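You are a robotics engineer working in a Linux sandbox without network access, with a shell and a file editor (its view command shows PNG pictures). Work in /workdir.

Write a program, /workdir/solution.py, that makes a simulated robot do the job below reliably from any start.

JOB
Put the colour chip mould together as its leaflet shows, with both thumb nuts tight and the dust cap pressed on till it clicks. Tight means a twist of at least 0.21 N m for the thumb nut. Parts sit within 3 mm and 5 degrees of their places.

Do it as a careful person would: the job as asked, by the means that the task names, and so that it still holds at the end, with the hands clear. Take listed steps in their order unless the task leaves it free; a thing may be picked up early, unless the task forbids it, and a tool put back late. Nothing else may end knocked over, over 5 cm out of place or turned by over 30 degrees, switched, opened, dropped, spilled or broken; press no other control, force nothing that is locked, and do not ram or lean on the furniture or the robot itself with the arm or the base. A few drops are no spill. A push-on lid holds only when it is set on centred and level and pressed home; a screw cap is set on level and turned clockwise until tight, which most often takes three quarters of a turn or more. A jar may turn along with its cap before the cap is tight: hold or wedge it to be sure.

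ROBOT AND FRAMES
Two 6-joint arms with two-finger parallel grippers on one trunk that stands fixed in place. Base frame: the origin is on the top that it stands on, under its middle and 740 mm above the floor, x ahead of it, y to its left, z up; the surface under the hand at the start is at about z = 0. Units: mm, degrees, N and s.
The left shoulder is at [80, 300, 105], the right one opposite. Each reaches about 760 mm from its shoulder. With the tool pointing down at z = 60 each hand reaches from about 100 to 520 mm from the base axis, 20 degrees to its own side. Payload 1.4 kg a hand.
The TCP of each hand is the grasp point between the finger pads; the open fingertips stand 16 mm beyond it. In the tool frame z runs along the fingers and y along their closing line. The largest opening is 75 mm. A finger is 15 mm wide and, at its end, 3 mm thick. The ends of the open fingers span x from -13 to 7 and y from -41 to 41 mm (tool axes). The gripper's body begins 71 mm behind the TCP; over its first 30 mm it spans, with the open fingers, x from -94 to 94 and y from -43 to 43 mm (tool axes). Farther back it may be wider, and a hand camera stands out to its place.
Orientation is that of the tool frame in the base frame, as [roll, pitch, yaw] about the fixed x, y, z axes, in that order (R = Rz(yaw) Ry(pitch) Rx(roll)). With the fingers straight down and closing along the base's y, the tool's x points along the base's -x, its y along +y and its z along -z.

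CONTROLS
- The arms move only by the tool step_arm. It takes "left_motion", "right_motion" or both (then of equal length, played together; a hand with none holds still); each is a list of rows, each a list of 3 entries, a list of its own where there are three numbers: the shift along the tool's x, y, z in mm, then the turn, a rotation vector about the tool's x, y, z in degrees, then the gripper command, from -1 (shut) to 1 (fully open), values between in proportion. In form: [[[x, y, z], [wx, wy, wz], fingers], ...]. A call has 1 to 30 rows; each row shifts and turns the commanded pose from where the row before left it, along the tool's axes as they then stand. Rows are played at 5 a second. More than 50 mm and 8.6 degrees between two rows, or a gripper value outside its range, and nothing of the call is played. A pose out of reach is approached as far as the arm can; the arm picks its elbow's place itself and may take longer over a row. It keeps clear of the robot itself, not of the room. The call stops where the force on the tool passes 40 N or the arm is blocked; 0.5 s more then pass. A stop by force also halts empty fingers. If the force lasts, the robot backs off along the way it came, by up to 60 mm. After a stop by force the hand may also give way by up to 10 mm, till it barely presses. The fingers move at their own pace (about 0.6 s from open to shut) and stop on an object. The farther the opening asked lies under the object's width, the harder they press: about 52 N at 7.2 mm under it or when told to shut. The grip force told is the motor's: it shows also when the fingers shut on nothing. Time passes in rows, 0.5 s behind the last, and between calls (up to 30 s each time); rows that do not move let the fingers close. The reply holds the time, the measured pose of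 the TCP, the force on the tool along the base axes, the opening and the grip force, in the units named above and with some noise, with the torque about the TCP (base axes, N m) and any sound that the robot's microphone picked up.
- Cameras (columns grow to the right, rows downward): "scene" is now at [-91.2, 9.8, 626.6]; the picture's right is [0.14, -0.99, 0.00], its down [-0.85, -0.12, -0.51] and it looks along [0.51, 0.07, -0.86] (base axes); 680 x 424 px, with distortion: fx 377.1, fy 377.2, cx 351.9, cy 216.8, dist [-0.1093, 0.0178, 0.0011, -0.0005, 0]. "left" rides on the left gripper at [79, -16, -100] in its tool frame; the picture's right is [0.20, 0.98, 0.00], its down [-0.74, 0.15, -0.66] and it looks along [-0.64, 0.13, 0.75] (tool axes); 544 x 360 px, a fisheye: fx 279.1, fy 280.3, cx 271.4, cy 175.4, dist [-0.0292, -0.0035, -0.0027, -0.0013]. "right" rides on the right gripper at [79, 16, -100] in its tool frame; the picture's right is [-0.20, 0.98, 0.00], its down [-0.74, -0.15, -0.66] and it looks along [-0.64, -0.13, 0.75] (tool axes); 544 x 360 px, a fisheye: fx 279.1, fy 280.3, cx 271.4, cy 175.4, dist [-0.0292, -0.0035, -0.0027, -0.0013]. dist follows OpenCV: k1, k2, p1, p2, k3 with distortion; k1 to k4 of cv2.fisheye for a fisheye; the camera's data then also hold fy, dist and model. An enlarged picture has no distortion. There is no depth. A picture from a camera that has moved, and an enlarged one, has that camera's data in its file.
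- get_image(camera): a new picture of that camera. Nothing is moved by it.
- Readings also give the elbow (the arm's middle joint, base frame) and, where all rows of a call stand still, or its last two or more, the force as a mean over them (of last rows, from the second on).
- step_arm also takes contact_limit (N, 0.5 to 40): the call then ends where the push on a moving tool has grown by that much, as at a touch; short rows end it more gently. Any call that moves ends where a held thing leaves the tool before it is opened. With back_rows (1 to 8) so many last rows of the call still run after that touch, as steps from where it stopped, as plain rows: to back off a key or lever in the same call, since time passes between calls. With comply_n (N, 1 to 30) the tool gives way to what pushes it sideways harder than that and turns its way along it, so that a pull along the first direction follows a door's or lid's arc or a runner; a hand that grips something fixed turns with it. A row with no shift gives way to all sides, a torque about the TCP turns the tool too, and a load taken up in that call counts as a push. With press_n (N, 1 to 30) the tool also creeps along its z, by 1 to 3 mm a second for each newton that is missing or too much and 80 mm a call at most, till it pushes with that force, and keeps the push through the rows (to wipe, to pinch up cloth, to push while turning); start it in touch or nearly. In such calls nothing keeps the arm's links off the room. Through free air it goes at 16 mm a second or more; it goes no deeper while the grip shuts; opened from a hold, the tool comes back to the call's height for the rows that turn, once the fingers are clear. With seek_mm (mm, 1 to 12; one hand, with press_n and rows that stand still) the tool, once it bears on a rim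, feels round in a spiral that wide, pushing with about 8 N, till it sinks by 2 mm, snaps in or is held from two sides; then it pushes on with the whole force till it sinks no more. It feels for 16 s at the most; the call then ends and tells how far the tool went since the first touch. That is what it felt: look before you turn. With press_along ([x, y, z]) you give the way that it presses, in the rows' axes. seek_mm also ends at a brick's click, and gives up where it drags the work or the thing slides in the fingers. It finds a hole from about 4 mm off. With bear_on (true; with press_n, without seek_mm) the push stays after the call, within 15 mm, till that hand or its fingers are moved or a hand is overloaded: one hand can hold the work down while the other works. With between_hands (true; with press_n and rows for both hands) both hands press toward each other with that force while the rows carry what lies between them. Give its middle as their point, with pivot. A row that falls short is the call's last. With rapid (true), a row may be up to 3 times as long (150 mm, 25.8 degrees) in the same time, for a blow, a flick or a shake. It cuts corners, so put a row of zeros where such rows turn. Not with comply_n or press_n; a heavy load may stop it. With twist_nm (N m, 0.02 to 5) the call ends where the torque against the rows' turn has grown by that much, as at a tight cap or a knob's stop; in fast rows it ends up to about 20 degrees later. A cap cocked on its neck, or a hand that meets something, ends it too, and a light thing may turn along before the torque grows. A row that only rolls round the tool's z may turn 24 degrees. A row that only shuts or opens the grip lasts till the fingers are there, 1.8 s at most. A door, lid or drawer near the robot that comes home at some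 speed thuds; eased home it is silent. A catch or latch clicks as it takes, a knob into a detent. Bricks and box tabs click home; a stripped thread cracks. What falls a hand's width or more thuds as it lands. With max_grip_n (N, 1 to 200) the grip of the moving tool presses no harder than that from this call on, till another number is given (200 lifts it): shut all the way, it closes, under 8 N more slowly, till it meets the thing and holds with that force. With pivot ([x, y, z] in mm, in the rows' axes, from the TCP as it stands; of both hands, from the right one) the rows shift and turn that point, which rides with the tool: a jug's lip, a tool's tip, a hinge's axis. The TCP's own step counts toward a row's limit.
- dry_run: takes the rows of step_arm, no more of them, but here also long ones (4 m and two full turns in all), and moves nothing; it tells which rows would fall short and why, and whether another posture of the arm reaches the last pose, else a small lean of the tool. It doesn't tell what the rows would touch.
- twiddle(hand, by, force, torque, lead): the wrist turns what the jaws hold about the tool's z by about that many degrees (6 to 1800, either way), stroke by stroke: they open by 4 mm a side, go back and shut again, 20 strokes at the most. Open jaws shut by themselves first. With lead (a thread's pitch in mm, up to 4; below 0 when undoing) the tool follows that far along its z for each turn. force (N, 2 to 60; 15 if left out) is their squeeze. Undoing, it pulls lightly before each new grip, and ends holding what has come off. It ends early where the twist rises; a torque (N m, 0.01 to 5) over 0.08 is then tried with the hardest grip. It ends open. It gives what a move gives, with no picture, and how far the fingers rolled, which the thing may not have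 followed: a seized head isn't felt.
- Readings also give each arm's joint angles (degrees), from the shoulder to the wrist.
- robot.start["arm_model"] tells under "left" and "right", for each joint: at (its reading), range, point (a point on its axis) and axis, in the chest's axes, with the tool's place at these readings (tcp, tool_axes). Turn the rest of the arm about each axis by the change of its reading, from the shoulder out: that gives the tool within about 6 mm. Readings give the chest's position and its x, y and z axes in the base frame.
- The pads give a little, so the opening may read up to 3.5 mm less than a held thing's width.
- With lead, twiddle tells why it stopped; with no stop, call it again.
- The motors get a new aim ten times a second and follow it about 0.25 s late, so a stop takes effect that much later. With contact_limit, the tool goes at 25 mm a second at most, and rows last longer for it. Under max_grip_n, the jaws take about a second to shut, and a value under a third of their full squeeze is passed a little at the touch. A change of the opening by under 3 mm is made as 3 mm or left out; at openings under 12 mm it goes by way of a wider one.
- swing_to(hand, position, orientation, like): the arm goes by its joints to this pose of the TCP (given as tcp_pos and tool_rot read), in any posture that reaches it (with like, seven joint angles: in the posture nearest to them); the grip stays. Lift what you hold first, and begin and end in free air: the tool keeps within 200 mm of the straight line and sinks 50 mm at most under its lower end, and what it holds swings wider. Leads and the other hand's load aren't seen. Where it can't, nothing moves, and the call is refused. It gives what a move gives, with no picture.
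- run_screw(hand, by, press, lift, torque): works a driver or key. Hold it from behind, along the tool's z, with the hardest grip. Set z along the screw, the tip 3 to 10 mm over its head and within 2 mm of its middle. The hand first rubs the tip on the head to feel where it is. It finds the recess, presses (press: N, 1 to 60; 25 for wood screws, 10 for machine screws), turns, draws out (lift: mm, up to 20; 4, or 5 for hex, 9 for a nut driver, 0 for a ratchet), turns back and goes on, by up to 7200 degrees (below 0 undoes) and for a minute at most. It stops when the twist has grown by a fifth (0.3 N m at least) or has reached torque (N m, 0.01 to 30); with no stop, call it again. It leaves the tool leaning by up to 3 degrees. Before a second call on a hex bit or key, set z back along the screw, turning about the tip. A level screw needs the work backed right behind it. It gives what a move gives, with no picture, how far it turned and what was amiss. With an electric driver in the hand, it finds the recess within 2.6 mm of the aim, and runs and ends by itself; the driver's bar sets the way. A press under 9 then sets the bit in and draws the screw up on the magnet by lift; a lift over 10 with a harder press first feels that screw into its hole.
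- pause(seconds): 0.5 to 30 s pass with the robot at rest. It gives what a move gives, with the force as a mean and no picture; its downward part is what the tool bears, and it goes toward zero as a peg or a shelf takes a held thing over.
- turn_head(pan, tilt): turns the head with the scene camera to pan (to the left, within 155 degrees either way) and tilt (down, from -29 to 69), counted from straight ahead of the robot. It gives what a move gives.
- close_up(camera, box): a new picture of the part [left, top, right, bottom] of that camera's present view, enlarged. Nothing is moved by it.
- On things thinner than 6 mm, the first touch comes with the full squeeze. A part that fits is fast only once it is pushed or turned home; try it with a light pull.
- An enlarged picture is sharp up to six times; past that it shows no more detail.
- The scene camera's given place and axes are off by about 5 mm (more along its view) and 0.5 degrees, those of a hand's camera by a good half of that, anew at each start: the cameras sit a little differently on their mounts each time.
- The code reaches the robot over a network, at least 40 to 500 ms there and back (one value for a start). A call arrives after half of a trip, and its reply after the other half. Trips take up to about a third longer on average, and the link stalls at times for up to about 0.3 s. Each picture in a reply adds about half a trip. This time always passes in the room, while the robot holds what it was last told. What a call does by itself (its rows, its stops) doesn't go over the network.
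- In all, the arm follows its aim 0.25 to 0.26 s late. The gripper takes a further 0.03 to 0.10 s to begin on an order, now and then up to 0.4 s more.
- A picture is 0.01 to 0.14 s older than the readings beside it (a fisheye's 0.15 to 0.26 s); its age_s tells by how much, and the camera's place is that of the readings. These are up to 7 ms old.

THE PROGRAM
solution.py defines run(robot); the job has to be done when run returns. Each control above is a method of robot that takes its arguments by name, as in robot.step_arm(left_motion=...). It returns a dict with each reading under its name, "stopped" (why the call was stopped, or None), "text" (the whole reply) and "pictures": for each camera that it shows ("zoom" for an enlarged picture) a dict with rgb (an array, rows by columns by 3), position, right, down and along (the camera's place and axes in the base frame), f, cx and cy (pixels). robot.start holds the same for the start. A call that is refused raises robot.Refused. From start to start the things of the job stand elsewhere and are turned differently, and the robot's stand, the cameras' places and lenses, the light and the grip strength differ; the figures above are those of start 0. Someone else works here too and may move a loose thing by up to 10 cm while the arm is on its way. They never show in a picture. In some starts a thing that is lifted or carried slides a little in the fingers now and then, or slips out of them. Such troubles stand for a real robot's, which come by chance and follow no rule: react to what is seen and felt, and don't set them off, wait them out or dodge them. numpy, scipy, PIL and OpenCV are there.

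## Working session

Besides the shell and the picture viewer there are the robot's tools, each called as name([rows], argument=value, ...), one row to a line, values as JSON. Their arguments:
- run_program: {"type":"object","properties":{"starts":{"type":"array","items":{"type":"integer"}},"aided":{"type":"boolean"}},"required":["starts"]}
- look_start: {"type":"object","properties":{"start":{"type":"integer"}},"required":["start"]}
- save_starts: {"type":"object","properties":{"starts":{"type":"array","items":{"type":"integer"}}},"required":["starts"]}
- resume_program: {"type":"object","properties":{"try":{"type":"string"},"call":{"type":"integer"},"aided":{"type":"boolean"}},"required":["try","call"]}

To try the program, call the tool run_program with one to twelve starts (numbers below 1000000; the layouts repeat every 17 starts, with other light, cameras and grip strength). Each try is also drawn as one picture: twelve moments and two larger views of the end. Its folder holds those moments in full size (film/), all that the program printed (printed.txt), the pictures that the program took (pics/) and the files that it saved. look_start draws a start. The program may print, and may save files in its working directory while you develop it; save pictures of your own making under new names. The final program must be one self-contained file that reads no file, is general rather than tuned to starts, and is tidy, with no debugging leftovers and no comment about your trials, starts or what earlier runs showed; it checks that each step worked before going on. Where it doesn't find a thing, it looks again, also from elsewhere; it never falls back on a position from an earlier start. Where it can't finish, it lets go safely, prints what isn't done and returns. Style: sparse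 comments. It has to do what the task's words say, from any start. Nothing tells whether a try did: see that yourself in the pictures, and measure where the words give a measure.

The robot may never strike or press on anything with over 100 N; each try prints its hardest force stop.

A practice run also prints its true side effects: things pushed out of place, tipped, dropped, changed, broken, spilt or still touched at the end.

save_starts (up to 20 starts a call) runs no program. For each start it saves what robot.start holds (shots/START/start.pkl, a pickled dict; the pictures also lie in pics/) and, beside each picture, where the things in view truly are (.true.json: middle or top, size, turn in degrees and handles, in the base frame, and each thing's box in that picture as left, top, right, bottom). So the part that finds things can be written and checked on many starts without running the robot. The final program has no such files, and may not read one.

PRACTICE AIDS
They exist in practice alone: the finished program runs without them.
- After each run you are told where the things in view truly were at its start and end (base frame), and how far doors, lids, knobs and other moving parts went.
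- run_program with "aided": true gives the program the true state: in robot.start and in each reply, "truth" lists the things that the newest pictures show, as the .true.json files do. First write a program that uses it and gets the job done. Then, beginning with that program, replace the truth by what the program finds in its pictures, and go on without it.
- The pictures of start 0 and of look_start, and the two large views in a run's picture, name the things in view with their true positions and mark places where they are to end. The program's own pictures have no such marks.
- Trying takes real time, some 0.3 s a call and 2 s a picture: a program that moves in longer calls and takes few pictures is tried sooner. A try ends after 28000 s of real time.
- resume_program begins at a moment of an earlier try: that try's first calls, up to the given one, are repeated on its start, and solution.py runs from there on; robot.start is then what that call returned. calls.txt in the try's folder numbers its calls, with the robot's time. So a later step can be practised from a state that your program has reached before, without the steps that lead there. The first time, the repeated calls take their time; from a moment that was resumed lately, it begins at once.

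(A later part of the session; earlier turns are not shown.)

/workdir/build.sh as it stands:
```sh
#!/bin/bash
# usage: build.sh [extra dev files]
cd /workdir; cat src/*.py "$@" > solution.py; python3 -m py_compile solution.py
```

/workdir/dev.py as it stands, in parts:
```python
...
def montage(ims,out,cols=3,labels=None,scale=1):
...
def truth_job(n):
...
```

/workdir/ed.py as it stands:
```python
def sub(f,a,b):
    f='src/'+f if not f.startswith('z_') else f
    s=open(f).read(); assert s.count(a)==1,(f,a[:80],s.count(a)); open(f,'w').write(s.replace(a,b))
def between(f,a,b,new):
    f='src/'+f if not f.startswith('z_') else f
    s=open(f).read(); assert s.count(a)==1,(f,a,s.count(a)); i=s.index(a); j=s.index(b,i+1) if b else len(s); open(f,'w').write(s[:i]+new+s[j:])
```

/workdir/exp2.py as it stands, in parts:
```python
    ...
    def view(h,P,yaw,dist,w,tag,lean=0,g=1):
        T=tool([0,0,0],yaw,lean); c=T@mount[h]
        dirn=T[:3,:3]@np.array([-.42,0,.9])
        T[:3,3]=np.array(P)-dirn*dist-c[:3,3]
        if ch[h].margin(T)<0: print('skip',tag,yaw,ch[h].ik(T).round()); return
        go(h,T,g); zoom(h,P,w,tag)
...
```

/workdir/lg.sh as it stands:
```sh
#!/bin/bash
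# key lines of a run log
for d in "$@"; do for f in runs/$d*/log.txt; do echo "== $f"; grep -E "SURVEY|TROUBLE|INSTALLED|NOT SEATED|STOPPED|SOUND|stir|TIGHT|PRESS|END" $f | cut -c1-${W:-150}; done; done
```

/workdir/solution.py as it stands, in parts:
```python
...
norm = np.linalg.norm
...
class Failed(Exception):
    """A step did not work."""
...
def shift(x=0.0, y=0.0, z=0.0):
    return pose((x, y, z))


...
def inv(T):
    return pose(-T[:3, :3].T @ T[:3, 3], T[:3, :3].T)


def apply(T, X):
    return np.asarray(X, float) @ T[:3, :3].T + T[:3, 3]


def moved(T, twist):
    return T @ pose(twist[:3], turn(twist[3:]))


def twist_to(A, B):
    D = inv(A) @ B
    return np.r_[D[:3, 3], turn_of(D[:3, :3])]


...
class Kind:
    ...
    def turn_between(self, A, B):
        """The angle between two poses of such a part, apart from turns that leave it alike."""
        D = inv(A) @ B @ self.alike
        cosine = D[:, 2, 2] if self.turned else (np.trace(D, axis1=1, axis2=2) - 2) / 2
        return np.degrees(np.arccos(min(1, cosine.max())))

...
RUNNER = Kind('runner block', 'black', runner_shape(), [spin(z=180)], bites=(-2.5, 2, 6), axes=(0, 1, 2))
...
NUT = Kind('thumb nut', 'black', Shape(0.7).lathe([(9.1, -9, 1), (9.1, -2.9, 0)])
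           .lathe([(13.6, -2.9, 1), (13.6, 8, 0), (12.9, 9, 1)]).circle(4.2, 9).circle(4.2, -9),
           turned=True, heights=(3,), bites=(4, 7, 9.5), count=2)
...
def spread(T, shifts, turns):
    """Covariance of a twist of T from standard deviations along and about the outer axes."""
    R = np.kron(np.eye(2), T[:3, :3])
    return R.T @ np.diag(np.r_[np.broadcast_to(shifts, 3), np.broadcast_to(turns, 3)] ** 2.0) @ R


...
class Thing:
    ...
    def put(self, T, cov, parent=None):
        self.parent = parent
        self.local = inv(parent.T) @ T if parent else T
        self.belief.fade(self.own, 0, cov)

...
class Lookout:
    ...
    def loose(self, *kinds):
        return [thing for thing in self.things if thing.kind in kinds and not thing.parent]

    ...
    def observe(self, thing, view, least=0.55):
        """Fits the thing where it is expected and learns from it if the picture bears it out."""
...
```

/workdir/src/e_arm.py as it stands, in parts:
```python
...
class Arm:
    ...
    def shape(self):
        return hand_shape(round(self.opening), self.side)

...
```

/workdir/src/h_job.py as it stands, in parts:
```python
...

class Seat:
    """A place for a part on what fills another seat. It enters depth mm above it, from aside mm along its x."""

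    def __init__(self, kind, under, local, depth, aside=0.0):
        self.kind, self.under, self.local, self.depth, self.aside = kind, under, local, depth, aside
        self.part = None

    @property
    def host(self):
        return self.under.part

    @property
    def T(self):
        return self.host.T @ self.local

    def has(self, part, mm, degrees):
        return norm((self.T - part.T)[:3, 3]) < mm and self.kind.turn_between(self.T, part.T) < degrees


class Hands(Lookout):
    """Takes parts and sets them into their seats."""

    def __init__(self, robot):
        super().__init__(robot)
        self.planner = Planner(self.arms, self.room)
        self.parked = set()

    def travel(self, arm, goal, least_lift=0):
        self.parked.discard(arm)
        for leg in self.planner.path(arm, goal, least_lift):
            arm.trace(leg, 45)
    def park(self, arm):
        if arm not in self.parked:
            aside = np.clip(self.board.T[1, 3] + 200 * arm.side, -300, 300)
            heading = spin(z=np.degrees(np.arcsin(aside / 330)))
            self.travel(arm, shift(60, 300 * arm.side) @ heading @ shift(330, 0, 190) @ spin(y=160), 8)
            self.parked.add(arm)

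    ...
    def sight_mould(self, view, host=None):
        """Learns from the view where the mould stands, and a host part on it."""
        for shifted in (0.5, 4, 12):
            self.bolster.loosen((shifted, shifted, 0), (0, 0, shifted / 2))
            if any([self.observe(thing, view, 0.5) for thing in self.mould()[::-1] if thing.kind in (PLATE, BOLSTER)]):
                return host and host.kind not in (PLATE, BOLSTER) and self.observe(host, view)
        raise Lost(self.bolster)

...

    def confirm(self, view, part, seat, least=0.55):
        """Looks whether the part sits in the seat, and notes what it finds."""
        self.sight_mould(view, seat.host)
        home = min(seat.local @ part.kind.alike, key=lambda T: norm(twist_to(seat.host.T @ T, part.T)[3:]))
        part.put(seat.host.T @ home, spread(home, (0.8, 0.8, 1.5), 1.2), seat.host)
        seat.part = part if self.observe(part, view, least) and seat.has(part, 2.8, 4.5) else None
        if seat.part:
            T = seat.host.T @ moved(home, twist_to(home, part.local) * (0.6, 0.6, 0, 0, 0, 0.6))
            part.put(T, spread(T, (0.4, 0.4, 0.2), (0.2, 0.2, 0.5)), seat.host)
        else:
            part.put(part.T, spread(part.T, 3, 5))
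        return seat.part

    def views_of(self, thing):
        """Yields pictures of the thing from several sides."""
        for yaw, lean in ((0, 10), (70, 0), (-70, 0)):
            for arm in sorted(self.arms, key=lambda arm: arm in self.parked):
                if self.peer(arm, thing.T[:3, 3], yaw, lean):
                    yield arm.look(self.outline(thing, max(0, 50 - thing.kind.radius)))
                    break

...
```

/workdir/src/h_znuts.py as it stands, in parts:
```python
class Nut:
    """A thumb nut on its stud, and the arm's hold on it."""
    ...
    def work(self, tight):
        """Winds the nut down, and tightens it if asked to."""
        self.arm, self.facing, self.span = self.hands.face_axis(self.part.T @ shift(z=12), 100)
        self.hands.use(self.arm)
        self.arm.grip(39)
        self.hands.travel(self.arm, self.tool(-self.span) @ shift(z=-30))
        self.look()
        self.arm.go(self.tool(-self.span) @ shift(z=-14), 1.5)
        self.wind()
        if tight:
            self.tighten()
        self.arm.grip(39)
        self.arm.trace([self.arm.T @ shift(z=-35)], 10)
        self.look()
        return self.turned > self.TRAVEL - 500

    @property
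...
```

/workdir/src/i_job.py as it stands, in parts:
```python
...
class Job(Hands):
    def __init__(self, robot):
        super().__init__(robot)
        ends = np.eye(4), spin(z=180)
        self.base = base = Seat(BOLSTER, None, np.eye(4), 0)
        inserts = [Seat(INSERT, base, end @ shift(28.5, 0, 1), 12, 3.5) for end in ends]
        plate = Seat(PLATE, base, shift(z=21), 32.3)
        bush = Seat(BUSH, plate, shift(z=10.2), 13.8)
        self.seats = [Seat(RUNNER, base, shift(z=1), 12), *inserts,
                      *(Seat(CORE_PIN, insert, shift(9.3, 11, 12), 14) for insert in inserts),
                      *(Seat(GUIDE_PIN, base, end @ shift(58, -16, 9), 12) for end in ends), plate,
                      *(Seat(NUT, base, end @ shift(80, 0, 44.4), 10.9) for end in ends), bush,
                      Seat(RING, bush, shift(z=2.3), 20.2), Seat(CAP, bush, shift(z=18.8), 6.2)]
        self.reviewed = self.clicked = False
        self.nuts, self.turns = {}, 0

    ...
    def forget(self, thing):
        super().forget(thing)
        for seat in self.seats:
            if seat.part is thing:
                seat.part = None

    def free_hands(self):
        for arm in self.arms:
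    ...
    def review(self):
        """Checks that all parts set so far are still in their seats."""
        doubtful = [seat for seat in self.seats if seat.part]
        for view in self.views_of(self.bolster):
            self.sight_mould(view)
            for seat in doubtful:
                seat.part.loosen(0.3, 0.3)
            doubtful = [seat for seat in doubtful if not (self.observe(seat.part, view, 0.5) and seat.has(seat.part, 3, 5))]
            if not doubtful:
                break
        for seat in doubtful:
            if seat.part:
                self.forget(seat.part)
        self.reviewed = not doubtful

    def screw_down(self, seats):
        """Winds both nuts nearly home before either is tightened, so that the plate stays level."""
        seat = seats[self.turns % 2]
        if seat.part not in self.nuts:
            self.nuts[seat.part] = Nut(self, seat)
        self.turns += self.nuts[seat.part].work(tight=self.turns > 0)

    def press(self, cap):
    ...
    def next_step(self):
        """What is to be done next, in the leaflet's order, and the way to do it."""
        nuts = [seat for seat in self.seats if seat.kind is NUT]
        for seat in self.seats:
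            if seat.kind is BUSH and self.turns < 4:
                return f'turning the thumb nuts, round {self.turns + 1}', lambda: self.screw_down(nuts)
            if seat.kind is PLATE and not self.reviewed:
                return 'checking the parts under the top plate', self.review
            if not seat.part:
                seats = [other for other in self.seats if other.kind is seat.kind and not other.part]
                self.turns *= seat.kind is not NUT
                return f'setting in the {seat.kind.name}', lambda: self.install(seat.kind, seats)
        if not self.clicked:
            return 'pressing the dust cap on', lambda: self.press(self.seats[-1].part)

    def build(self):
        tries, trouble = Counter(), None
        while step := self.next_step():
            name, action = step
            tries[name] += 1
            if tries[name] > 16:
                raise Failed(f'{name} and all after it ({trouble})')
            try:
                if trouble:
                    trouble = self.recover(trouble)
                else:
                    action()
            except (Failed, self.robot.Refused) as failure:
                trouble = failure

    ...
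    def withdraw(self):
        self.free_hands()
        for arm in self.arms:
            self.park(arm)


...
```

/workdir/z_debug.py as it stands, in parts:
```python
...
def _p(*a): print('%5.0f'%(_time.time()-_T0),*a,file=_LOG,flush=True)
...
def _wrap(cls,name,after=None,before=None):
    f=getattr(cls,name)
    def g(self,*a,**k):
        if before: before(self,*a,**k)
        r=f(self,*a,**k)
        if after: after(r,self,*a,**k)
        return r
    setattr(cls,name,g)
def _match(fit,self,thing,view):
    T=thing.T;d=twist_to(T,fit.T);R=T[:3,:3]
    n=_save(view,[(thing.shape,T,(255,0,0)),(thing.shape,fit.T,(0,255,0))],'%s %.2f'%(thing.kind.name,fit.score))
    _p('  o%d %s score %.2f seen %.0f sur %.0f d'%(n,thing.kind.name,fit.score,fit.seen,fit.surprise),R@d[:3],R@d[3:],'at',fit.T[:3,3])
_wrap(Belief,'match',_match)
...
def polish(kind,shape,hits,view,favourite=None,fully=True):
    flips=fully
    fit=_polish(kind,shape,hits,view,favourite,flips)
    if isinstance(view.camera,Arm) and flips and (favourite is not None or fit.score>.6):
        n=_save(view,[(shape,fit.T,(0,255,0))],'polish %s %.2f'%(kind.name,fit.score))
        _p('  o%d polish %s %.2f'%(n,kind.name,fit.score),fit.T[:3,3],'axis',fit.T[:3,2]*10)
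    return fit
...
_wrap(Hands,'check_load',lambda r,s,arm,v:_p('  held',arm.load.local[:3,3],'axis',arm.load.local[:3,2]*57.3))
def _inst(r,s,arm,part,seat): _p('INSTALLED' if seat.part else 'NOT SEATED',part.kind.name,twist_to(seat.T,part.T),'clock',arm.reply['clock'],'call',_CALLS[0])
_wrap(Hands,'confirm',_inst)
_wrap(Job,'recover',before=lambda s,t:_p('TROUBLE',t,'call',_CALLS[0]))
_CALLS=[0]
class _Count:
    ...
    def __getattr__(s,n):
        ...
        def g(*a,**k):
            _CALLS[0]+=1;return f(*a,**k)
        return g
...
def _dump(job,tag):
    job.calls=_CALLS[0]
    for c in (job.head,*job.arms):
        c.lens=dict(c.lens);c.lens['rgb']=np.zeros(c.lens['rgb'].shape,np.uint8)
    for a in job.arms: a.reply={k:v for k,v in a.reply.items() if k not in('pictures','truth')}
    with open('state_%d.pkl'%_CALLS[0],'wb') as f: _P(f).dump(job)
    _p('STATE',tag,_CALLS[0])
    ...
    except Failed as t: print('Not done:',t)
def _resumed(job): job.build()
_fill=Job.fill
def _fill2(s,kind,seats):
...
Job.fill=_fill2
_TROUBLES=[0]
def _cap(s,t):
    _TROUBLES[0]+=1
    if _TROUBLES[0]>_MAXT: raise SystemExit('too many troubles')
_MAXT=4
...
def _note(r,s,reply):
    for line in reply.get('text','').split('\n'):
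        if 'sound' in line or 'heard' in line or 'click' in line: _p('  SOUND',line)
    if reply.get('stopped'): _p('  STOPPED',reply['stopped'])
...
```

```bash
cd /workdir && cat > e1.py <<'E'
from ed import *
between('h_job.py','class Seat:','class Hands','''class Seat:
    """A place for a part on what fills another seat.

    The part enters depth mm above it, from aside mm along its x, and may later go travel mm farther down.
    """

    def __init__(self, kind, under, local, depth, aside=0.0, travel=0.0):
        self.kind, self.under, self.local = kind, under, local
        self.depth, self.aside, self.travel = depth, aside, travel
        self.part = None

    @property
    def host(self):
        return self.under.part

    @property
    def T(self):
        return self.host.T @ self.local

    def nearest(self, part):
        """The pose in this seat that is nearest to the part's."""
        sunk = np.clip(-apply(inv(self.T), part.T[:3, 3])[2], 0, self.travel)
        return min(self.T @ shift(z=-sunk) @ self.kind.alike, key=lambda T: norm(twist_to(T, part.T)[3:]))

    def has(self, part, mm, degrees):
        T = self.nearest(part)
        return norm((T - part.T)[:3, 3]) < mm and self.kind.turn_between(T, part.T) < degrees


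''')
between('h_job.py','    def confirm(','    def views_of','''    def confirm(self, view, part, seat):
        """Looks whether the part sits in the seat, and notes what it finds."""
        self.sight_mould(view, seat.host)
        T = seat.nearest(part)
        part.put(T, spread(T, (0.8, 0.8, 1.5), 1.2), seat.host)
        if self.observe(part, view) and seat.has(part, 2.8, 4.5):
            T = moved(T := seat.nearest(part), twist_to(T, part.T) * (0.6, 0.6, 0, 0, 0, 0.6))
            part.put(T, spread(T, (0.4, 0.4, 0.2), (0.2, 0.2, 0.5)), seat.host)
            seat.part = part
        else:
            part.put(part.T, spread(part.T, 3, 5))
        return seat.part

''')
sub('h_job.py','T = moved(T := seat.nearest(part), twist_to(T, part.T) * (0.6, 0.6, 0, 0, 0, 0.6))','T = seat.nearest(part)\n            T = moved(T, twist_to(T, part.T) * (0.6, 0.6, 0, 0, 0, 0.6))')
sub('h_job.py','np.clip(self.board.T[1, 3] + 200','np.clip((self.board.T[1, 3] if self.board else 0) + 200')
sub('i_job.py','shift(80, 0, 44.4), 10.9)','shift(80, 0, 44.4), 10.9, travel=7.5)')
sub('i_job.py','shift(z=18.8), 6.2)','shift(z=18.8), 6.2, travel=1.8)')
sub('i_job.py','self.reviewed = not doubtful','self.reviewed = True')
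sub('i_job.py','''                self.turns *= seat.kind is not NUT
''','')
sub('i_job.py','''            self.nuts[seat.part] = Nut(self, seat)
        self.turns += self.nuts[seat.part].work(tight=self.turns > 0)''','''            self.nuts[seat.part] = Nut(self, seat)
        self.nuts[seat.part].work(tight=self.turns > 0)
        self.turns += 1''')
sub('i_job.py','''                seat.part = None
''','''                seat.part = None
                self.turns = 0 if seat.kind is NUT else self.turns
''')
sub('h_znuts.py','''        return self.turned > self.TRAVEL - 500
''','''        if self.turned < self.TRAVEL - 500:
            raise Failed('a thumb nut is not down')
''')
sub('i_job.py','tries[name] > 16','tries[name] > 20')
between('z_debug.py','def _inst(','_wrap(Job,\'recover\'','''def _inst(r,s,view,part,seat): _p('INSTALLED' if seat.part else 'NOT SEATED',part.kind.name,twist_to(seat.T,part.T),'clock',view.camera.reply['clock'],'call',_CALLS[0])
_wrap(Hands,'confirm',_inst)
''')
between('z_debug.py','_fill=Job.fill','_TROUBLES=[0]','''_LAST=[None]
def _step(r,s):
    key=(r and r[0],sum(bool(x.part) for x in s.seats))
    if key!=_LAST[0] and not any(a.load for a in s.arms): _LAST[0]=key;_dump(s,r and r[0])
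_wrap(Job,'next_step',_step)
_wrap(Nut,'look',lambda r,s:_p('  nut turned %.0f z %.2f'%(s.turned,s.part.local[2,3])))
_wrap(Nut,'tighten',lambda r,s:_p('TIGHT',s.arm.name,s.span,'turned %.0f'%s.turned,_TW[-14:]))
_TW=[]
_wrap(Arm,'note',lambda r,s,reply:_TW.append(reply[s.name+'_ft_torque'][2]))
_wrap(Job,'press',lambda r,s,cap:_p('PRESS',s.clicked,cap.local[:3,3]))
_wrap(Job,'review',lambda r,s:_p('REVIEW',[bool(x.part) for x in s.seats[:7]]))
_wrap(Job,'withdraw',before=lambda s:_p('END',s.next_step() and s.next_step()[0],'cpu %.0f'%_time.process_time(),'clock',s.arms[0].reply['clock'],'calls',_CALLS[0]))
''')
sub('z_debug.py',"def _resumed(job): job.build()","def _resumed(job): job.build();job.withdraw()")
sub('z_debug.py',"raise SystemExit('too many troubles')","_p('END too many troubles','cpu %.0f'%_time.process_time());raise SystemExit('too many troubles')")
sub('z_debug.py',"_MAXT=4","_MAXT=7")
sub('z_debug.py',"""        if 'sound' in line or 'heard' in line or 'click' in line: _p('  SOUND',line)""","""        if 'heard' in line: _p('  SOUND',line,reply[s.name+'_contact_force'])""")
E
python3 e1.py && ./build.sh z_debug.py && sed -i 's/SURVEY|/SURVEY|REVIEW|/' lg.sh && python3 -m pyflakes solution.py 2>&1 | head; cat > t3.py <<'E'
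from dev import *
J=truth_job(5);J.base.part=J.bolster
print(J.next_step()[0]); p=J.loose(RUNNER)[0]; print(J.seats[0].has(p,9,15),J.seats[0].nearest(p))
E
python3 t3.py
```

```text
python3.13: No module named pyflakes
setting in the runner block
False [[  0.   1.   0. 245.]
 [ -1.   0.   0.  15.]
 [  0.   0.   1.  31.]
 [  0.   0.   0.   1.]]
```

```bash
cd /workdir && cat > e1.py <<'E'
from ed import *
sub('z_debug.py',"""            _CALLS[0]+=1;return f(*a,**k)""","""            _CALLS[0]+=1;r=f(*a,**k)
            if r.get('pictures'): _TR[0]=r.get('truth') or []
            return r""")
sub('z_debug.py',"_CALLS=[0]","_CALLS=[0]")  if 0 else None
sub('z_debug.py',"def _match(fit","""_TR=[[]]
def _tr(kind,T):
    c=[t for t in _TR[0] if 'centre' in t and kind.name in t['name']]
    if not c: return ''
    t=min(c,key=lambda t:norm(T[:3,3]-t['centre']));return 'TRUE %s t%s y%s'%(np.array(t['centre']).astype(int),t.get('tilt'),t.get('yaw'))
def _match(fit""")
sub('z_debug.py',"'at',fit.T[:3,3])","'at',fit.T[:3,3],_tr(thing.kind,fit.T))")
sub('z_debug.py',"'axis',fit.T[:3,2]*10)","'axis',fit.T[:3,2]*10,_tr(kind,fit.T))")
E
python3 e1.py && ./build.sh z_debug.py
```

```text
(no output)
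```

run_program(starts=[17,20,23,26], aided=true)

```text
start 17: the program crashed; ended at 315 s after 214 calls; force stops 0; side effects: none; picture: runs/021_start17/film.png
truly, at the start (base frame, mm): mould bolster middle [245.0, -35.0, 42.0], turned -90.0 degrees; cavity insert middle [107.0, 60.0, 13.0], turned 86.0 degrees; guide pin middle [427.0, 242.0, 29.0], turned -52.0 degrees; core pin middle [426.0, 187.0, 23.0], turned 95.0 degrees; cavity insert middle [265.0, 238.0, 21.0], turned 6.0 degrees; guide pin middle [461.0, -15.0, 29.0], turned -37.0 degrees; core pin middle [480.0, 49.0, 9.0], turned 95.0 degrees; runner block middle [115.0, -38.0, 13.0], turned -75.0 degrees; top plate middle [390.0, -55.0, 23.0], turned -90.0 degrees; sprue bush middle [453.0, -351.0, 25.0], turned -113.0 degrees; locating ring middle [363.0, -252.0, 14.0], turned 6.0 degrees; dust cap middle [452.0, -127.0, 16.0], turned -146.0 degrees; thumb nut middle [157.0, -121.0, 13.0], turned 79.0 degrees; thumb nut middle [177.0, -187.0, 17.0], turned 115.0 degrees; orange t-shirt middle [353.0, 414.0, 32.0], its own corners (two of the hem, then the upper outer ends) [[393.0, 367.0, 2.0], [353.0, 431.0, 1.0], [372.0, 525.0, 7.0], [422.0, 445.0, 13.0]], the middle of its top edge [374.0, 534.0, 4.0], 19% lying open; folded orange t-shirt middle [281.0, -478.0, 31.0], turned -89.0 degrees
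truly, at the end (base frame, mm): mould bolster middle [245.0, -35.0, 42.0], turned -90.0 degrees; cavity insert middle [245.0, -6.0, 31.0], turned 90.0 degrees; guide pin middle [427.0, 242.0, 29.0], turned -52.0 degrees; core pin middle [426.0, 187.0, 23.0], turned 95.0 degrees; cavity insert middle [245.0, -63.0, 31.0], turned -91.0 degrees; guide pin middle [461.0, -15.0, 29.0], turned -37.0 degrees; core pin middle [480.0, 49.0, 8.0], turned 96.0 degrees; runner block middle [245.0, -34.0, 31.0], turned -90.0 degrees; top plate middle [390.0, -55.0, 23.0], turned -90.0 degrees; sprue bush middle [453.0, -351.0, 25.0], turned -113.0 degrees; locating ring middle [363.0, -252.0, 14.0], turned 6.0 degrees; dust cap middle [452.0, -127.0, 16.0], turned -146.0 degrees; thumb nut middle [157.0, -121.0, 13.0], turned 79.0 degrees; thumb nut middle [177.0, -187.0, 17.0], turned 115.0 degrees; blue kit board middle [315.0, -35.0, 12.0], turned -90.0 degrees; folded orange t-shirt middle [281.0, -478.0, 31.0], turned -89.0 degrees
too many troubles

start 20: the program crashed; ended at 430 s after 243 calls; force stops 0; side effects: none; picture: runs/021_start20/film.png
truly, at the start (base frame, mm): mould bolster middle [146.0, 131.0, 40.0], turned -87.0 degrees; cavity insert middle [256.0, 157.0, 21.0], turned 105.0 degrees; guide pin middle [447.0, 168.0, 29.0], turned 105.0 degrees; core pin middle [448.0, 246.0, 23.0], turned -121.0 degrees; cavity insert middle [154.0, 288.0, 19.0], turned -31.0 degrees; guide pin middle [451.0, 139.0, 29.0], turned -62.0 degrees; core pin middle [486.0, -138.0, 12.0], turned -46.0 degrees; runner block middle [335.0, 312.0, 21.0], turned -177.0 degrees; top plate middle [390.0, -5.0, 23.0], turned -90.0 degrees; sprue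 bush middle [384.0, -264.0, 25.0], turned -136.0 degrees; locating ring middle [321.0, -260.0, 14.0], turned -174.0 degrees; dust cap middle [157.0, -280.0, 13.0], turned 10.0 degrees; thumb nut middle [461.0, -230.0, 17.0], turned 57.0 degrees; thumb nut middle [231.0, -268.0, 17.0], turned -32.0 degrees; orange t-shirt middle [353.0, 464.0, 32.0], its own corners (two of the hem, then the upper outer ends) [[393.0, 417.0, 2.0], [353.0, 481.0, 1.0], [372.0, 575.0, 7.0], [422.0, 495.0, 13.0]], the middle of its top edge [374.0, 584.0, 4.0], 19% lying open; folded orange t-shirt middle [281.0, -428.0, 31.0], turned -89.0 degrees
truly, at the end (base frame, mm): mould bolster middle [146.0, 131.0, 40.0], turned -87.0 degrees; cavity insert middle [146.0, 160.0, 29.0], turned 93.0 degrees; guide pin middle [447.0, 168.0, 29.0], turned 105.0 degrees; core pin middle [448.0, 246.0, 23.0], turned -121.0 degrees; cavity insert middle [149.0, 104.0, 29.0], turned -87.0 degrees; guide pin middle [451.0, 139.0, 29.0], turned -62.0 degrees; core pin middle [486.0, -138.0, 12.0], turned -46.0 degrees; runner block middle [147.0, 132.0, 29.0], turned -87.0 degrees; top plate middle [390.0, -5.0, 23.0], turned -90.0 degrees; sprue bush middle [384.0, -264.0, 25.0], turned -136.0 degrees; locating ring middle [321.0, -260.0, 14.0], turned -174.0 degrees; dust cap middle [157.0, -280.0, 13.0], turned 9.0 degrees; thumb nut middle [461.0, -230.0, 17.0], turned 57.0 degrees; thumb nut middle [231.0, -268.0, 17.0], turned -32.0 degrees; folded orange t-shirt middle [281.0, -428.0, 31.0], turned -89.0 degrees; folded orange t-shirt middle [279.0, -436.0, 10.0], turned -91.0 degrees
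too many troubles

start 23: the program crashed; ended at 637 s after 409 calls; force stops 0; side effects: none; picture: runs/021_start23/film.png
truly, at the start (base frame, mm): mould bolster middle [245.0, -185.0, 42.0], turned -90.0 degrees; cavity insert middle [323.0, 9.0, 21.0], turned -9.0 degrees; guide pin middle [428.0, 121.0, 29.0], turned 162.0 degrees; core pin middle [473.0, 46.0, 15.0], turned -2.0 degrees; cavity insert middle [353.0, 81.0, 21.0], turned -127.0 degrees; guide pin middle [444.0, -248.0, 29.0], turned -80.0 degrees; core pin middle [437.0, -78.0, 23.0], turned -14.0 degrees; runner block middle [104.0, 14.0, 13.0], turned 148.0 degrees; top plate middle [390.0, -205.0, 23.0], turned -90.0 degrees; sprue bush middle [270.0, -446.0, 25.0], turned 142.0 degrees; locating ring middle [402.0, -409.0, 14.0], turned 85.0 degrees; dust cap middle [337.0, -468.0, 16.0], turned 25.0 degrees; thumb nut middle [179.0, -409.0, 17.0], turned 160.0 degrees; thumb nut middle [166.0, -358.0, 17.0], turned 135.0 degrees; orange t-shirt middle [353.0, 264.0, 32.0], its own corners (two of the hem, then the upper outer ends) [[393.0, 217.0, 2.0], [353.0, 281.0, 1.0], [372.0, 375.0, 7.0], [422.0, 295.0, 13.0]], the middle of its top edge [374.0, 384.0, 4.0], 19% lying open; folded orange t-shirt middle [281.0, -628.0, 31.0], turned -89.0 degrees
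truly, at the end (base frame, mm): mould bolster middle [245.0, -185.0, 42.0], turned -90.0 degrees; cavity insert middle [245.0, -157.0, 31.0], turned 90.0 degrees; guide pin middle [261.0, -127.0, 39.0], turned 110.0 degrees; core pin middle [234.0, -148.0, 43.0], turned -38.0 degrees; cavity insert middle [245.0, -213.0, 31.0], turned -90.0 degrees; top plate middle [244.0, -185.0, 51.0], turned -90.0 degrees; sprue bush middle [270.0, -446.0, 25.0], turned 142.0 degrees; locating ring middle [402.0, -409.0, 14.0], turned 85.0 degrees; dust cap middle [337.0, -468.0, 16.0], turned 25.0 degrees; thumb nut middle [179.0, -409.0, 17.0], turned 160.0 degrees; thumb nut middle [245.0, -105.0, 74.0], turned 144.0 degrees; orange t-shirt middle [353.0, 263.0, 32.0], its own corners (two of the hem, then the upper outer ends) [[393.0, 217.0, 2.0], [353.0, 281.0, 1.0], [372.0, 375.0, 6.0], [423.0, 294.0, 13.0]], the middle of its top edge [374.0, 383.0, 4.0], 19% lying open; folded orange t-shirt middle [281.0, -628.0, 31.0], turned -89.0 degrees; folded orange t-shirt middle [279.0, -636.0, 10.0], turned -91.0 degrees
too many troubles

start 26: the program crashed; ended at 239 s after 151 calls; force stops 4, the hardest at 56 N; side effects: none; picture: runs/021_start26/film.png
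truly, at the start (base frame, mm): mould bolster middle [245.0, -85.0, 42.0], turned -90.0 degrees; cavity insert middle [185.0, 115.0, 21.0], turned 137.0 degrees; guide pin middle [451.0, 115.0, 29.0], turned 145.0 degrees; core pin middle [445.0, 0.0, 23.0], turned 109.0 degrees; cavity insert middle [150.0, -26.0, 18.0], turned 108.0 degrees; guide pin middle [458.0, 73.0, 29.0], turned 30.0 degrees; core pin middle [423.0, 185.0, 23.0], turned 126.0 degrees; runner block middle [199.0, 261.0, 10.0], turned -35.0 degrees; top plate middle [390.0, -105.0, 23.0], turned -90.0 degrees; locating ring middle [158.0, -165.0, 12.0], turned -88.0 degrees; dust cap middle [382.0, -380.0, 16.0], turned -8.0 degrees; thumb nut middle [179.0, -224.0, 17.0], turned 79.0 degrees; thumb nut middle [156.0, -316.0, 10.0], turned -63.0 degrees; orange t-shirt middle [353.0, 364.0, 32.0], its own corners (two of the hem, then the upper outer ends) [[393.0, 317.0, 2.0], [353.0, 381.0, 1.0], [372.0, 475.0, 7.0], [422.0, 395.0, 13.0]], the middle of its top edge [374.0, 484.0, 4.0], 19% lying open; blue kit board middle [315.0, -85.0, 12.0], turned -90.0 degrees; mould leaflet middle [582.0, -92.0, 133.0], turned -91.0 degrees
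truly, at the end (base frame, mm): mould bolster middle [245.0, -85.0, 42.0], turned -90.0 degrees; cavity insert middle [185.0, 115.0, 21.0], turned 137.0 degrees; guide pin middle [451.0, 115.0, 29.0], turned 145.0 degrees; core pin middle [445.0, 0.0, 23.0], turned 109.0 degrees; cavity insert middle [150.0, -26.0, 18.0], turned 108.0 degrees; guide pin middle [458.0, 73.0, 29.0], turned 30.0 degrees; core pin middle [423.0, 185.0, 23.0], turned 126.0 degrees; runner block middle [210.0, 251.0, 10.0], turned -82.0 degrees; top plate middle [390.0, -105.0, 23.0], turned -90.0 degrees; sprue bush middle [201.0, -363.0, 25.0], turned 179.0 degrees; locating ring middle [158.0, -165.0, 12.0], turned -88.0 degrees; dust cap middle [382.0, -380.0, 16.0], turned -8.0 degrees; thumb nut middle [179.0, -224.0, 17.0], turned 79.0 degrees; thumb nut middle [156.0, -316.0, 10.0], turned -63.0 degrees; orange t-shirt middle [353.0, 364.0, 32.0], its own corners (two of the hem, then the upper outer ends) [[393.0, 317.0, 2.0], [353.0, 381.0, 1.0], [372.0, 475.0, 7.0], [422.0, 395.0, 13.0]], the middle of its top edge [374.0, 484.0, 4.0], 19% lying open; folded orange t-shirt middle [281.0, -528.0, 31.0], turned -89.0 degrees
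too many troubles
```

```bash
cd /workdir; W=190 ./lg.sh 021
```

```text
== runs/021_start17/log.txt
  272 SURVEY missing [] off [ 6.7 -3.9  0.1]
  375 INSTALLED runner block [-0.8  0.1 -0.   0.   0.   0. ] clock 168.2 call 106
  444 INSTALLED cavity insert [-0.7 -0.  -0.   0.  -0.   0.3] clock 213.8 call 146
  512   stir 3.5
  554   stir 3.5
  583 INSTALLED cavity insert [-0.3 -0.1  0.   0.  -0.  -0.3] clock 291.1 call 200
  584 TROUBLE no grip brings the core pin to its place call 200
  588 TROUBLE no grip brings the core pin to its place call 202
  591 TROUBLE no grip brings the core pin to its place call 204
  595 TROUBLE no grip brings the core pin to its place call 206
  599 TROUBLE no grip brings the core pin to its place call 208
  603 TROUBLE no grip brings the core pin to its place call 210
  607 TROUBLE no grip brings the core pin to its place call 212
  611 END too many troubles cpu 145
== runs/021_start20/log.txt
  258 SURVEY missing [] off [2.6 0.6 0.5]
  326 TROUBLE the runner block is not where it was call 72
  430 INSTALLED runner block [-0.3 -0.1  0.   0.   0.  -0.4] clock 236.1 call 127
  506 INSTALLED cavity insert [-0.8  0.4  0.  -0.   0.   0. ] clock 288.5 call 160
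  753   stir 3.5
  792 INSTALLED cavity insert [-0.2 -0.3  0.   0.  -0.   0. ] clock 403.0 call 231
  793 TROUBLE no grip brings the core pin to its place call 231
  799 TROUBLE no grip brings the core pin to its place call 233
  804 TROUBLE no grip brings the core pin to its place call 235
  808 TROUBLE no grip brings the core pin to its place call 237
  813 TROUBLE no grip brings the core pin to its place call 239
  817 TROUBLE no grip brings the core pin to its place call 241
  822 END too many troubles cpu 134
== runs/021_start23/log.txt
  253 SURVEY missing [] off [10.4 -2.7  0. ] FALSE thumb nut [300.  202.4  16.1]
  361 INSTALLED runner block [-0.5  0.1 -0.   0.  -0.  -0. ] clock 172.3 call 97
  423   stir 3.5
  448 INSTALLED cavity insert [-0.1  0.1 -0.  -0.   0.  -0.2] clock 223.7 call 132
  518 INSTALLED cavity insert [-0.  -0.3  0.  -0.   0.   0. ] clock 270.4 call 166
  578 INSTALLED core pin [-0.2 -0.1  0.  -0.   0.  60. ] clock 312.5 call 194
  637   stir 3.5
  679 INSTALLED core pin [ -0.1   0.1  -0.   -0.   -0.  -90. ] clock 381.6 call 240
  752 INSTALLED guide pin [ 0.1 -0.3  0.  -0.   0.  -0. ] clock 439.4 call 275
  808   stir 3.5
  830 INSTALLED guide pin [   0.2   -0.1   -0.     0.     0.  -105. ] clock 494.0 call 308
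  834 REVIEW [True, True, True, True, True, True, True]
  920 INSTALLED top plate [ 0.1  0.5 -0.   0.   0.  -0. ] clock 554.9 call 345
  987 INSTALLED thumb nut [-0. -0. -0.  0. -0. 75.] clock 599.8 call 376
 1035 TROUBLE the thumb nut is not where it was call 385
 1117 TROUBLE no grip brings the thumb nut to its place call 409
 1117 TROUBLE no grip brings the thumb nut to its place call 409
 1118 TROUBLE no grip brings the thumb nut to its place call 409
 1118 TROUBLE no grip brings the thumb nut to its place call 409
 1118 TROUBLE no grip brings the thumb nut to its place call 409
 1119 TROUBLE no grip brings the thumb nut to its place call 409
 1119 END too many troubles cpu 161
== runs/021_start26/log.txt
  234 SURVEY missing [] off [10.1 -1.6  0. ]
  316   STOPPED stopped in row 2 (left hand): the arm was blocked (hand on something outside); the commanded pose is now the measured one
  316 TROUBLE the left arm was stopped: stopped in row 2 (left hand): the arm was blocked (hand on something outside); the commanded pose is now the measured one call 84
  337   STOPPED stopped in row 2 (left hand): the arm was blocked (hand on something outside); the commanded pose is now the measured one
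  337 TROUBLE the left arm was stopped: stopped in row 2 (left hand): the arm was blocked (hand on something outside); the commanded pose is now the measured one call 103
  357   STOPPED stopped in row 10 (left hand): the force on the tool passed its limit at 45 N (the readings are from after the stop); the commanded pose is now the measured one
  357 TROUBLE the left arm was stopped: stopped in row 10 (left hand): the force on the tool passed its limit at 45 N (the readings are from after the stop); the commanded pose is now the me
  376   STOPPED stopped in row 2 (left hand): the arm was blocked (hand on something outside); the commanded pose is now the measured one
  376 TROUBLE the left arm was stopped: stopped in row 2 (left hand): the arm was blocked (hand on something outside); the commanded pose is now the measured one call 129
  387   STOPPED stopped in row 2 (left hand): the arm was blocked (hand on something outside); the commanded pose is now the measured one
  387 TROUBLE the left arm was stopped: stopped in row 2 (left hand): the arm was blocked (hand on something outside); the commanded pose is now the measured one call 136
  391   STOPPED stopped in row 2 (left hand): the force on the tool passed its limit at 56 N (the readings are from after the stop); the commanded pose is now the measured one
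  391 TROUBLE the left arm was stopped: stopped in row 2 (left hand): the force on the tool passed its limit at 56 N (the readings are from after the stop); the commanded pose is now the mea
  396   STOPPED stopped in row 3 (left hand): the force on the tool passed its limit at 44 N (the readings are from after the stop); the commanded pose is now the measured one
  396 TROUBLE the left arm was stopped: stopped in row 3 (left hand): the force on the tool passed its limit at 44 N (the readings are from after the stop); the commanded pose is now the mea
  409   STOPPED stopped in row 3 (left hand): the force on the tool passed its limit at 40 N (the readings are from after the stop); the commanded pose is now the measured one
  409 END too many troubles cpu 116
```

```bash
cd /workdir && sed -n '/STATE/,$p' runs/021_start26/log.txt | cut -c1-200 | head -70; ls runs/021_start26/film
```

```text
  288 STATE setting in the runner block 67
  289 plan runner block left cost 49.0 from [205.7 271.9  23.9] z [ 1.3 -6.9 -7.2] to [304.2 106.5  33.4] z [ 3.5 -6.1 -7.1] seat None [54, 54]
  289 plan runner block left cost 49.0 from [205.7 271.9  23.9] z [ 1.3 -6.9 -7.2] to [304.2 106.5  33.4] z [ 3.5 -6.1 -7.1] seat None [54, 54]
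  304   grip left 67.0 -> 67.0 0.1
  306   o33 polish runner block 0.89 [204.8 258.    7.3] axis [-1.9  9.8  0.1] TRUE [199 261  10] t90 y-35.0
  306   o34 runner block score 0.89 seen 220 sur 1 d [-0.2 -0.5 -2.7] [0.4 0.8 0. ] at [204.8 258.    7.3] TRUE [199 261  10] t90 y-35.0
  306 plan runner block left cost 48.5 from [203.2 270.5  23.8] z [ 1.3 -6.9 -7.1] to [304.1 106.6  33.4] z [ 3.5 -6.1 -7.1] seat None [54, 54]
  308   grip left 54 -> 54.0 0.1
  309   go [203.3 270.5  58.8] miss [0.8 1.  1.7] [ 0.1 -0.1  0. ] lag [0. 0. 0.]
  310   go [203.2 270.5  39.1] miss [1.  0.5 1.6] [ 0.3 -0.2 -0. ] lag [0. 0. 0.]
  311   o35 runner block score 0.87 seen 219 sur 3 d [ 0.1 -0.8 -2.1] [ 0.3  0.3 -0.2] at [205.6 257.6   7.9] TRUE [199 261  10] t90 y-35.0
  312   go [203.5 269.6  27.8] miss [-0.2 -0.1  1.8] [-0.3  0.4 -0. ] lag [ 0.4  0.3 -1.3]
  316   STOPPED stopped in row 2 (left hand): the arm was blocked (hand on something outside); the commanded pose is now the measured one
  316 TROUBLE the left arm was stopped: stopped in row 2 (left hand): the arm was blocked (hand on something outside); the commanded pose is now the measured one call 84
  317   grip left 64.0 -> 64.1 0.0
  319 plan runner block left cost 48.4 from [203.5 269.6  23.8] z [ 1.3 -6.9 -7.1] to [304.  106.7  33.4] z [ 3.5 -6.1 -7.1] seat None [54, 54]
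  320 plan runner block left cost 48.4 from [203.5 269.6  23.8] z [ 1.3 -6.9 -7.1] to [304.  106.7  33.4] z [ 3.5 -6.1 -7.1] seat None [54, 54]
  323   grip left 67.0 -> 67.0 0.0
  324   o36 polish runner block 0.88 [205.7 257.5   9.5] axis [-1.9  9.8 -0. ] TRUE [199 261  10] t90 y-35.0
  324   o37 runner block score 0.88 seen 218 sur 0 d [-0.  -0.1 -0.6] [-0.  -0.1 -0. ] at [205.7 257.5   9.4] TRUE [199 261  10] t90 y-35.0
  325 plan runner block left cost 48.6 from [203.3 269.8  23.9] z [ 1.4 -6.9 -7.1] to [304.  106.7  33.4] z [ 3.5 -6.1 -7.1] seat None [54, 54]
  326   grip left 54 -> 54.0 0.0
  328   go [203.2 269.8  58.9] miss [-0.3 -0.5 -2.3] [ 0.9 -0.5 -0.3] lag [-0.7 -1.4  4.6]
  329   go [203.3 269.8  39.2] miss [0.9 0.9 1. ] [ 1.  -0.7 -0.2] lag [-0.7 -1.4  4.6]
  330   o38 runner block score 0.86 seen 218 sur 2 d [-0.  -0.5 -1.8] [ 0.3  0.  -0.1] at [205.7 257.1   8.3] TRUE [199 261  10] t90 y-35.0
  333   go [203.3 269.3  27.8] miss [1.3 1.1 1. ] [ 0.8 -0.5  0.2] lag [-3.5 -4.2  1.3]
  337   STOPPED stopped in row 2 (left hand): the arm was blocked (hand on something outside); the commanded pose is now the measured one
  337 TROUBLE the left arm was stopped: stopped in row 2 (left hand): the arm was blocked (hand on something outside); the commanded pose is now the measured one call 103
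  338   grip left 64.0 -> 64.1 0.1
  340 plan runner block left cost 48.5 from [203.3 269.3  23.8] z [ 1.4 -6.9 -7.1] to [304.  106.8  33.4] z [ 3.5 -6.1 -7.1] seat None [54, 54]
  340 plan runner block left cost 48.5 from [203.3 269.3  23.8] z [ 1.4 -6.9 -7.1] to [304.  106.8  33.4] z [ 3.5 -6.1 -7.1] seat None [54, 54]
  343   grip left 67.0 -> 67.0 0.2
  344   o39 polish runner block 0.93 [205.7 257.2   9.3] axis [-1.9  9.8 -0.4] TRUE [199 261  10] t90 y-35.0
  344   o40 runner block score 0.87 seen 218 sur 17 d [ 0.1 -0.  -0.8] [-2.1  0.2  0.1] at [205.8 257.3   9.2] TRUE [199 261  10] t90 y-35.0
  345 plan runner block left cost 53.3 from [204.3 269.   19. ] z [ 1.4 -7.1 -6.9] to [310.9 103.9  31.6] z [-0.  -7.1 -7.1] seat None [54, 54]
  352   grip left 67.0 -> 67.0 0.0
  353   o41 polish runner block 0.79 [203.5 256.8   7.9] axis [-1.9  9.8 -0.3] TRUE [199 261  10] t90 y-35.0
  354   o42 runner block score 0.83 seen 237 sur 5 d [-0.5  0.9 -2.8] [ 0.9  0.6 -0.1] at [203.3 257.4   7.2] TRUE [199 261  10] t90 y-35.0
  354 plan runner block left cost 49.0 from [202.  269.2  23.8] z [ 1.3 -6.9 -7.1] to [303.2 106.2  33.4] z [ 3.5 -6.1 -7.1] seat None [54, 54]
  357   STOPPED stopped in row 10 (left hand): the force on the tool passed its limit at 45 N (the readings are from after the stop); the commanded pose is now the measured one
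  357 TROUBLE the left arm was stopped: stopped in row 10 (left hand): the force on the tool passed its limit at 45 N (the readings are from after the stop); the commanded pose is now the measured one
  358   grip left 75 -> 74.9 0.0
  360 plan runner block left cost 48.6 from [202.  269.2  23.8] z [ 1.3 -6.9 -7.1] to [303.2 106.2  33.4] z [ 3.5 -6.1 -7.1] seat None [54, 54]
  361 plan runner block left cost 48.6 from [202.  269.2  23.8] z [ 1.3 -6.9 -7.1] to [303.2 106.2  33.4] z [ 3.5 -6.1 -7.1] seat None [54, 54]
  363   grip left 67.0 -> 67.0 0.0
  365   o43 polish runner block 0.89 [215.3 256.1   8. ] axis [-0.9 10.   0.2] TRUE [209 259  10] t90 y-86.0
  365   o44 runner block score 0.88 seen 246 sur 5 d [ 1.2  0.6 -2.1] [ 0.8  0.9 -0. ] at [215.4 256.1   7.9] TRUE [209 259  10] t90 y-86.0
  366 plan runner block left cost 48.8 from [214.1 267.7  23.8] z [ 0.6 -7.  -7.1] to [302.8 106.3  33.4] z [ 3.5 -6.1 -7.1] seat None [54, 54]
  367   grip left 54 -> 54.0 0.0
  371   go [214.3 267.7  58.8] miss [11.7  1.2  4.2] [  7.6 -37.2 -13.2] lag [-16.1  63.6 -32.9]
  376   STOPPED stopped in row 2 (left hand): the arm was blocked (hand on something outside); the commanded pose is now the measured one
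  376 TROUBLE the left arm was stopped: stopped in row 2 (left hand): the arm was blocked (hand on something outside); the commanded pose is now the measured one call 129
  377   grip left 64.0 -> 63.4 0.2
  379 plan runner block left cost 48.8 from [214.1 267.7  23.8] z [ 0.6 -7.  -7.1] to [302.8 106.3  33.4] z [ 3.5 -6.1 -7.1] seat None [54, 54]
  379 plan runner block left cost 48.8 from [214.1 267.7  23.8] z [ 0.6 -7.  -7.1] to [302.8 106.3  33.4] z [ 3.5 -6.1 -7.1] seat None [54, 54]
  382   grip left 67.0 -> 66.2 0.0
  383   o45 polish runner block 0.89 [217.  247.2   6.6] axis [-1.5  9.9  0.1] TRUE [210 251  10] t90 y-82.0
  383   o46 runner block score 0.89 seen 263 sur 7 d [ 1.8 -1.1 -3.3] [0.5 0.8 0. ] at [217.  247.2   6.7] TRUE [210 251  10] t90 y-82.0
  384 plan runner block left cost 49.0 from [215.  259.4  23.4] z [ 1.  -7.  -7.1] to [302.3 106.6  33.4] z [ 3.5 -6.1 -7.1] seat None [54, 54]
  386   grip left 54 -> 54.0 0.1
  387   STOPPED stopped in row 2 (left hand): the arm was blocked (hand on something outside); the commanded pose is now the measured one
  387 TROUBLE the left arm was stopped: stopped in row 2 (left hand): the arm was blocked (hand on something outside); the commanded pose is now the measured one call 136
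  388   grip left 64.4 -> 64.1 0.0
  389 plan runner block left cost 49.0 from [215.  259.4  23.4] z [ 1.  -7.  -7.1] to [302.3 106.6  33.4] z [ 3.5 -6.1 -7.1] seat None [54, 54]
  390 plan runner block left cost 49.0 from [215.  259.4  23.4] z [ 1.  -7.  -7.1] to [302.3 106.6  33.4] z [ 3.5 -6.1 -7.1] seat None [54, 54]
  391   STOPPED stopped in row 2 (left hand): the force on the tool passed its limit at 56 N (the readings are from after the stop); the commanded pose is now the measured one
  391 TROUBLE the left arm was stopped: stopped in row 2 (left hand): the force on the tool passed its limit at 56 N (the readings are from after the stop); the commanded pose is now the measured one 
  392   grip left 74.4 -> 74.2 0.0
  394 plan runner block left cost 49.1 from [215.  259.4  23.4] z [ 1.  -7.  -7.1] to [302.3 106.6  33.4] z [ 3.5 -6.1 -7.1] seat None [54, 54]
  394 plan runner block left cost 49.1 from [215.  259.4  23.4] z [ 1.  -7.  -7.1] to [302.3 106.6  33.4] z [ 3.5 -6.1 -7.1] seat None [54, 54]
00_0s.png
01_15s.png
02_18s.png
03_75s.png
04_87s.png
05_108s.png
06_120s.png
07_143s.png
08_159s.png
09_188s.png
10_210s.png
11_239s.png
```

View /workdir/runs/021_start26/film.png

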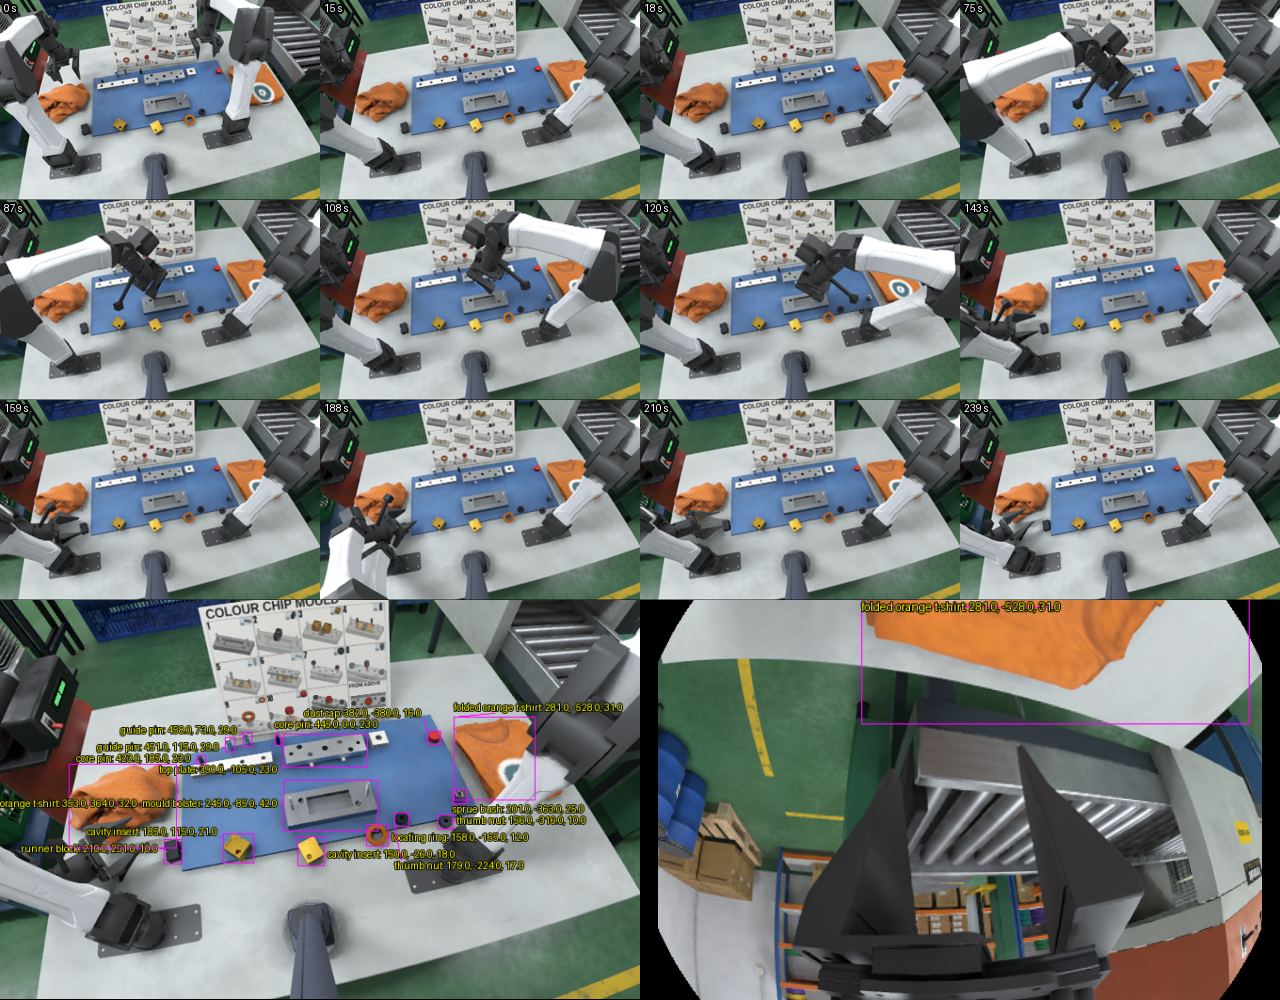

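```bash
cd /workdir && python3 -c "
from dev import *
d='runs/021_start26/'
ims=[cv2.imread(d+'film/'+f)[:,:,::-1] for f in ('07_143s.png','08_159s.png','10_210s.png')]
print(ims[0].shape)
h,w=ims[0].shape[:2]
ims=[cv2.resize(i[int(h*.35):int(h*.9),:int(w*.35)],(544,544),interpolation=cv2.INTER_CUBIC) for i in ims]
ims+=[cv2.imread(d+'o%03d.jpg'%n)[:,:,::-1] for n in (33,35,41)]
montage(ims,'v/a.png',3)
"; sed -n '80,86p' runs/021_start26/calls.txt | cut -c1-200
```

```text
(400, 640, 3)
80 149.7 s step_arm
81 150.7 s step_arm
82 151.6 s step_arm
83 152.6 s step_arm
84 154.1 s step_arm
85 155.2 s step_arm
86 156.8 s step_arm
```

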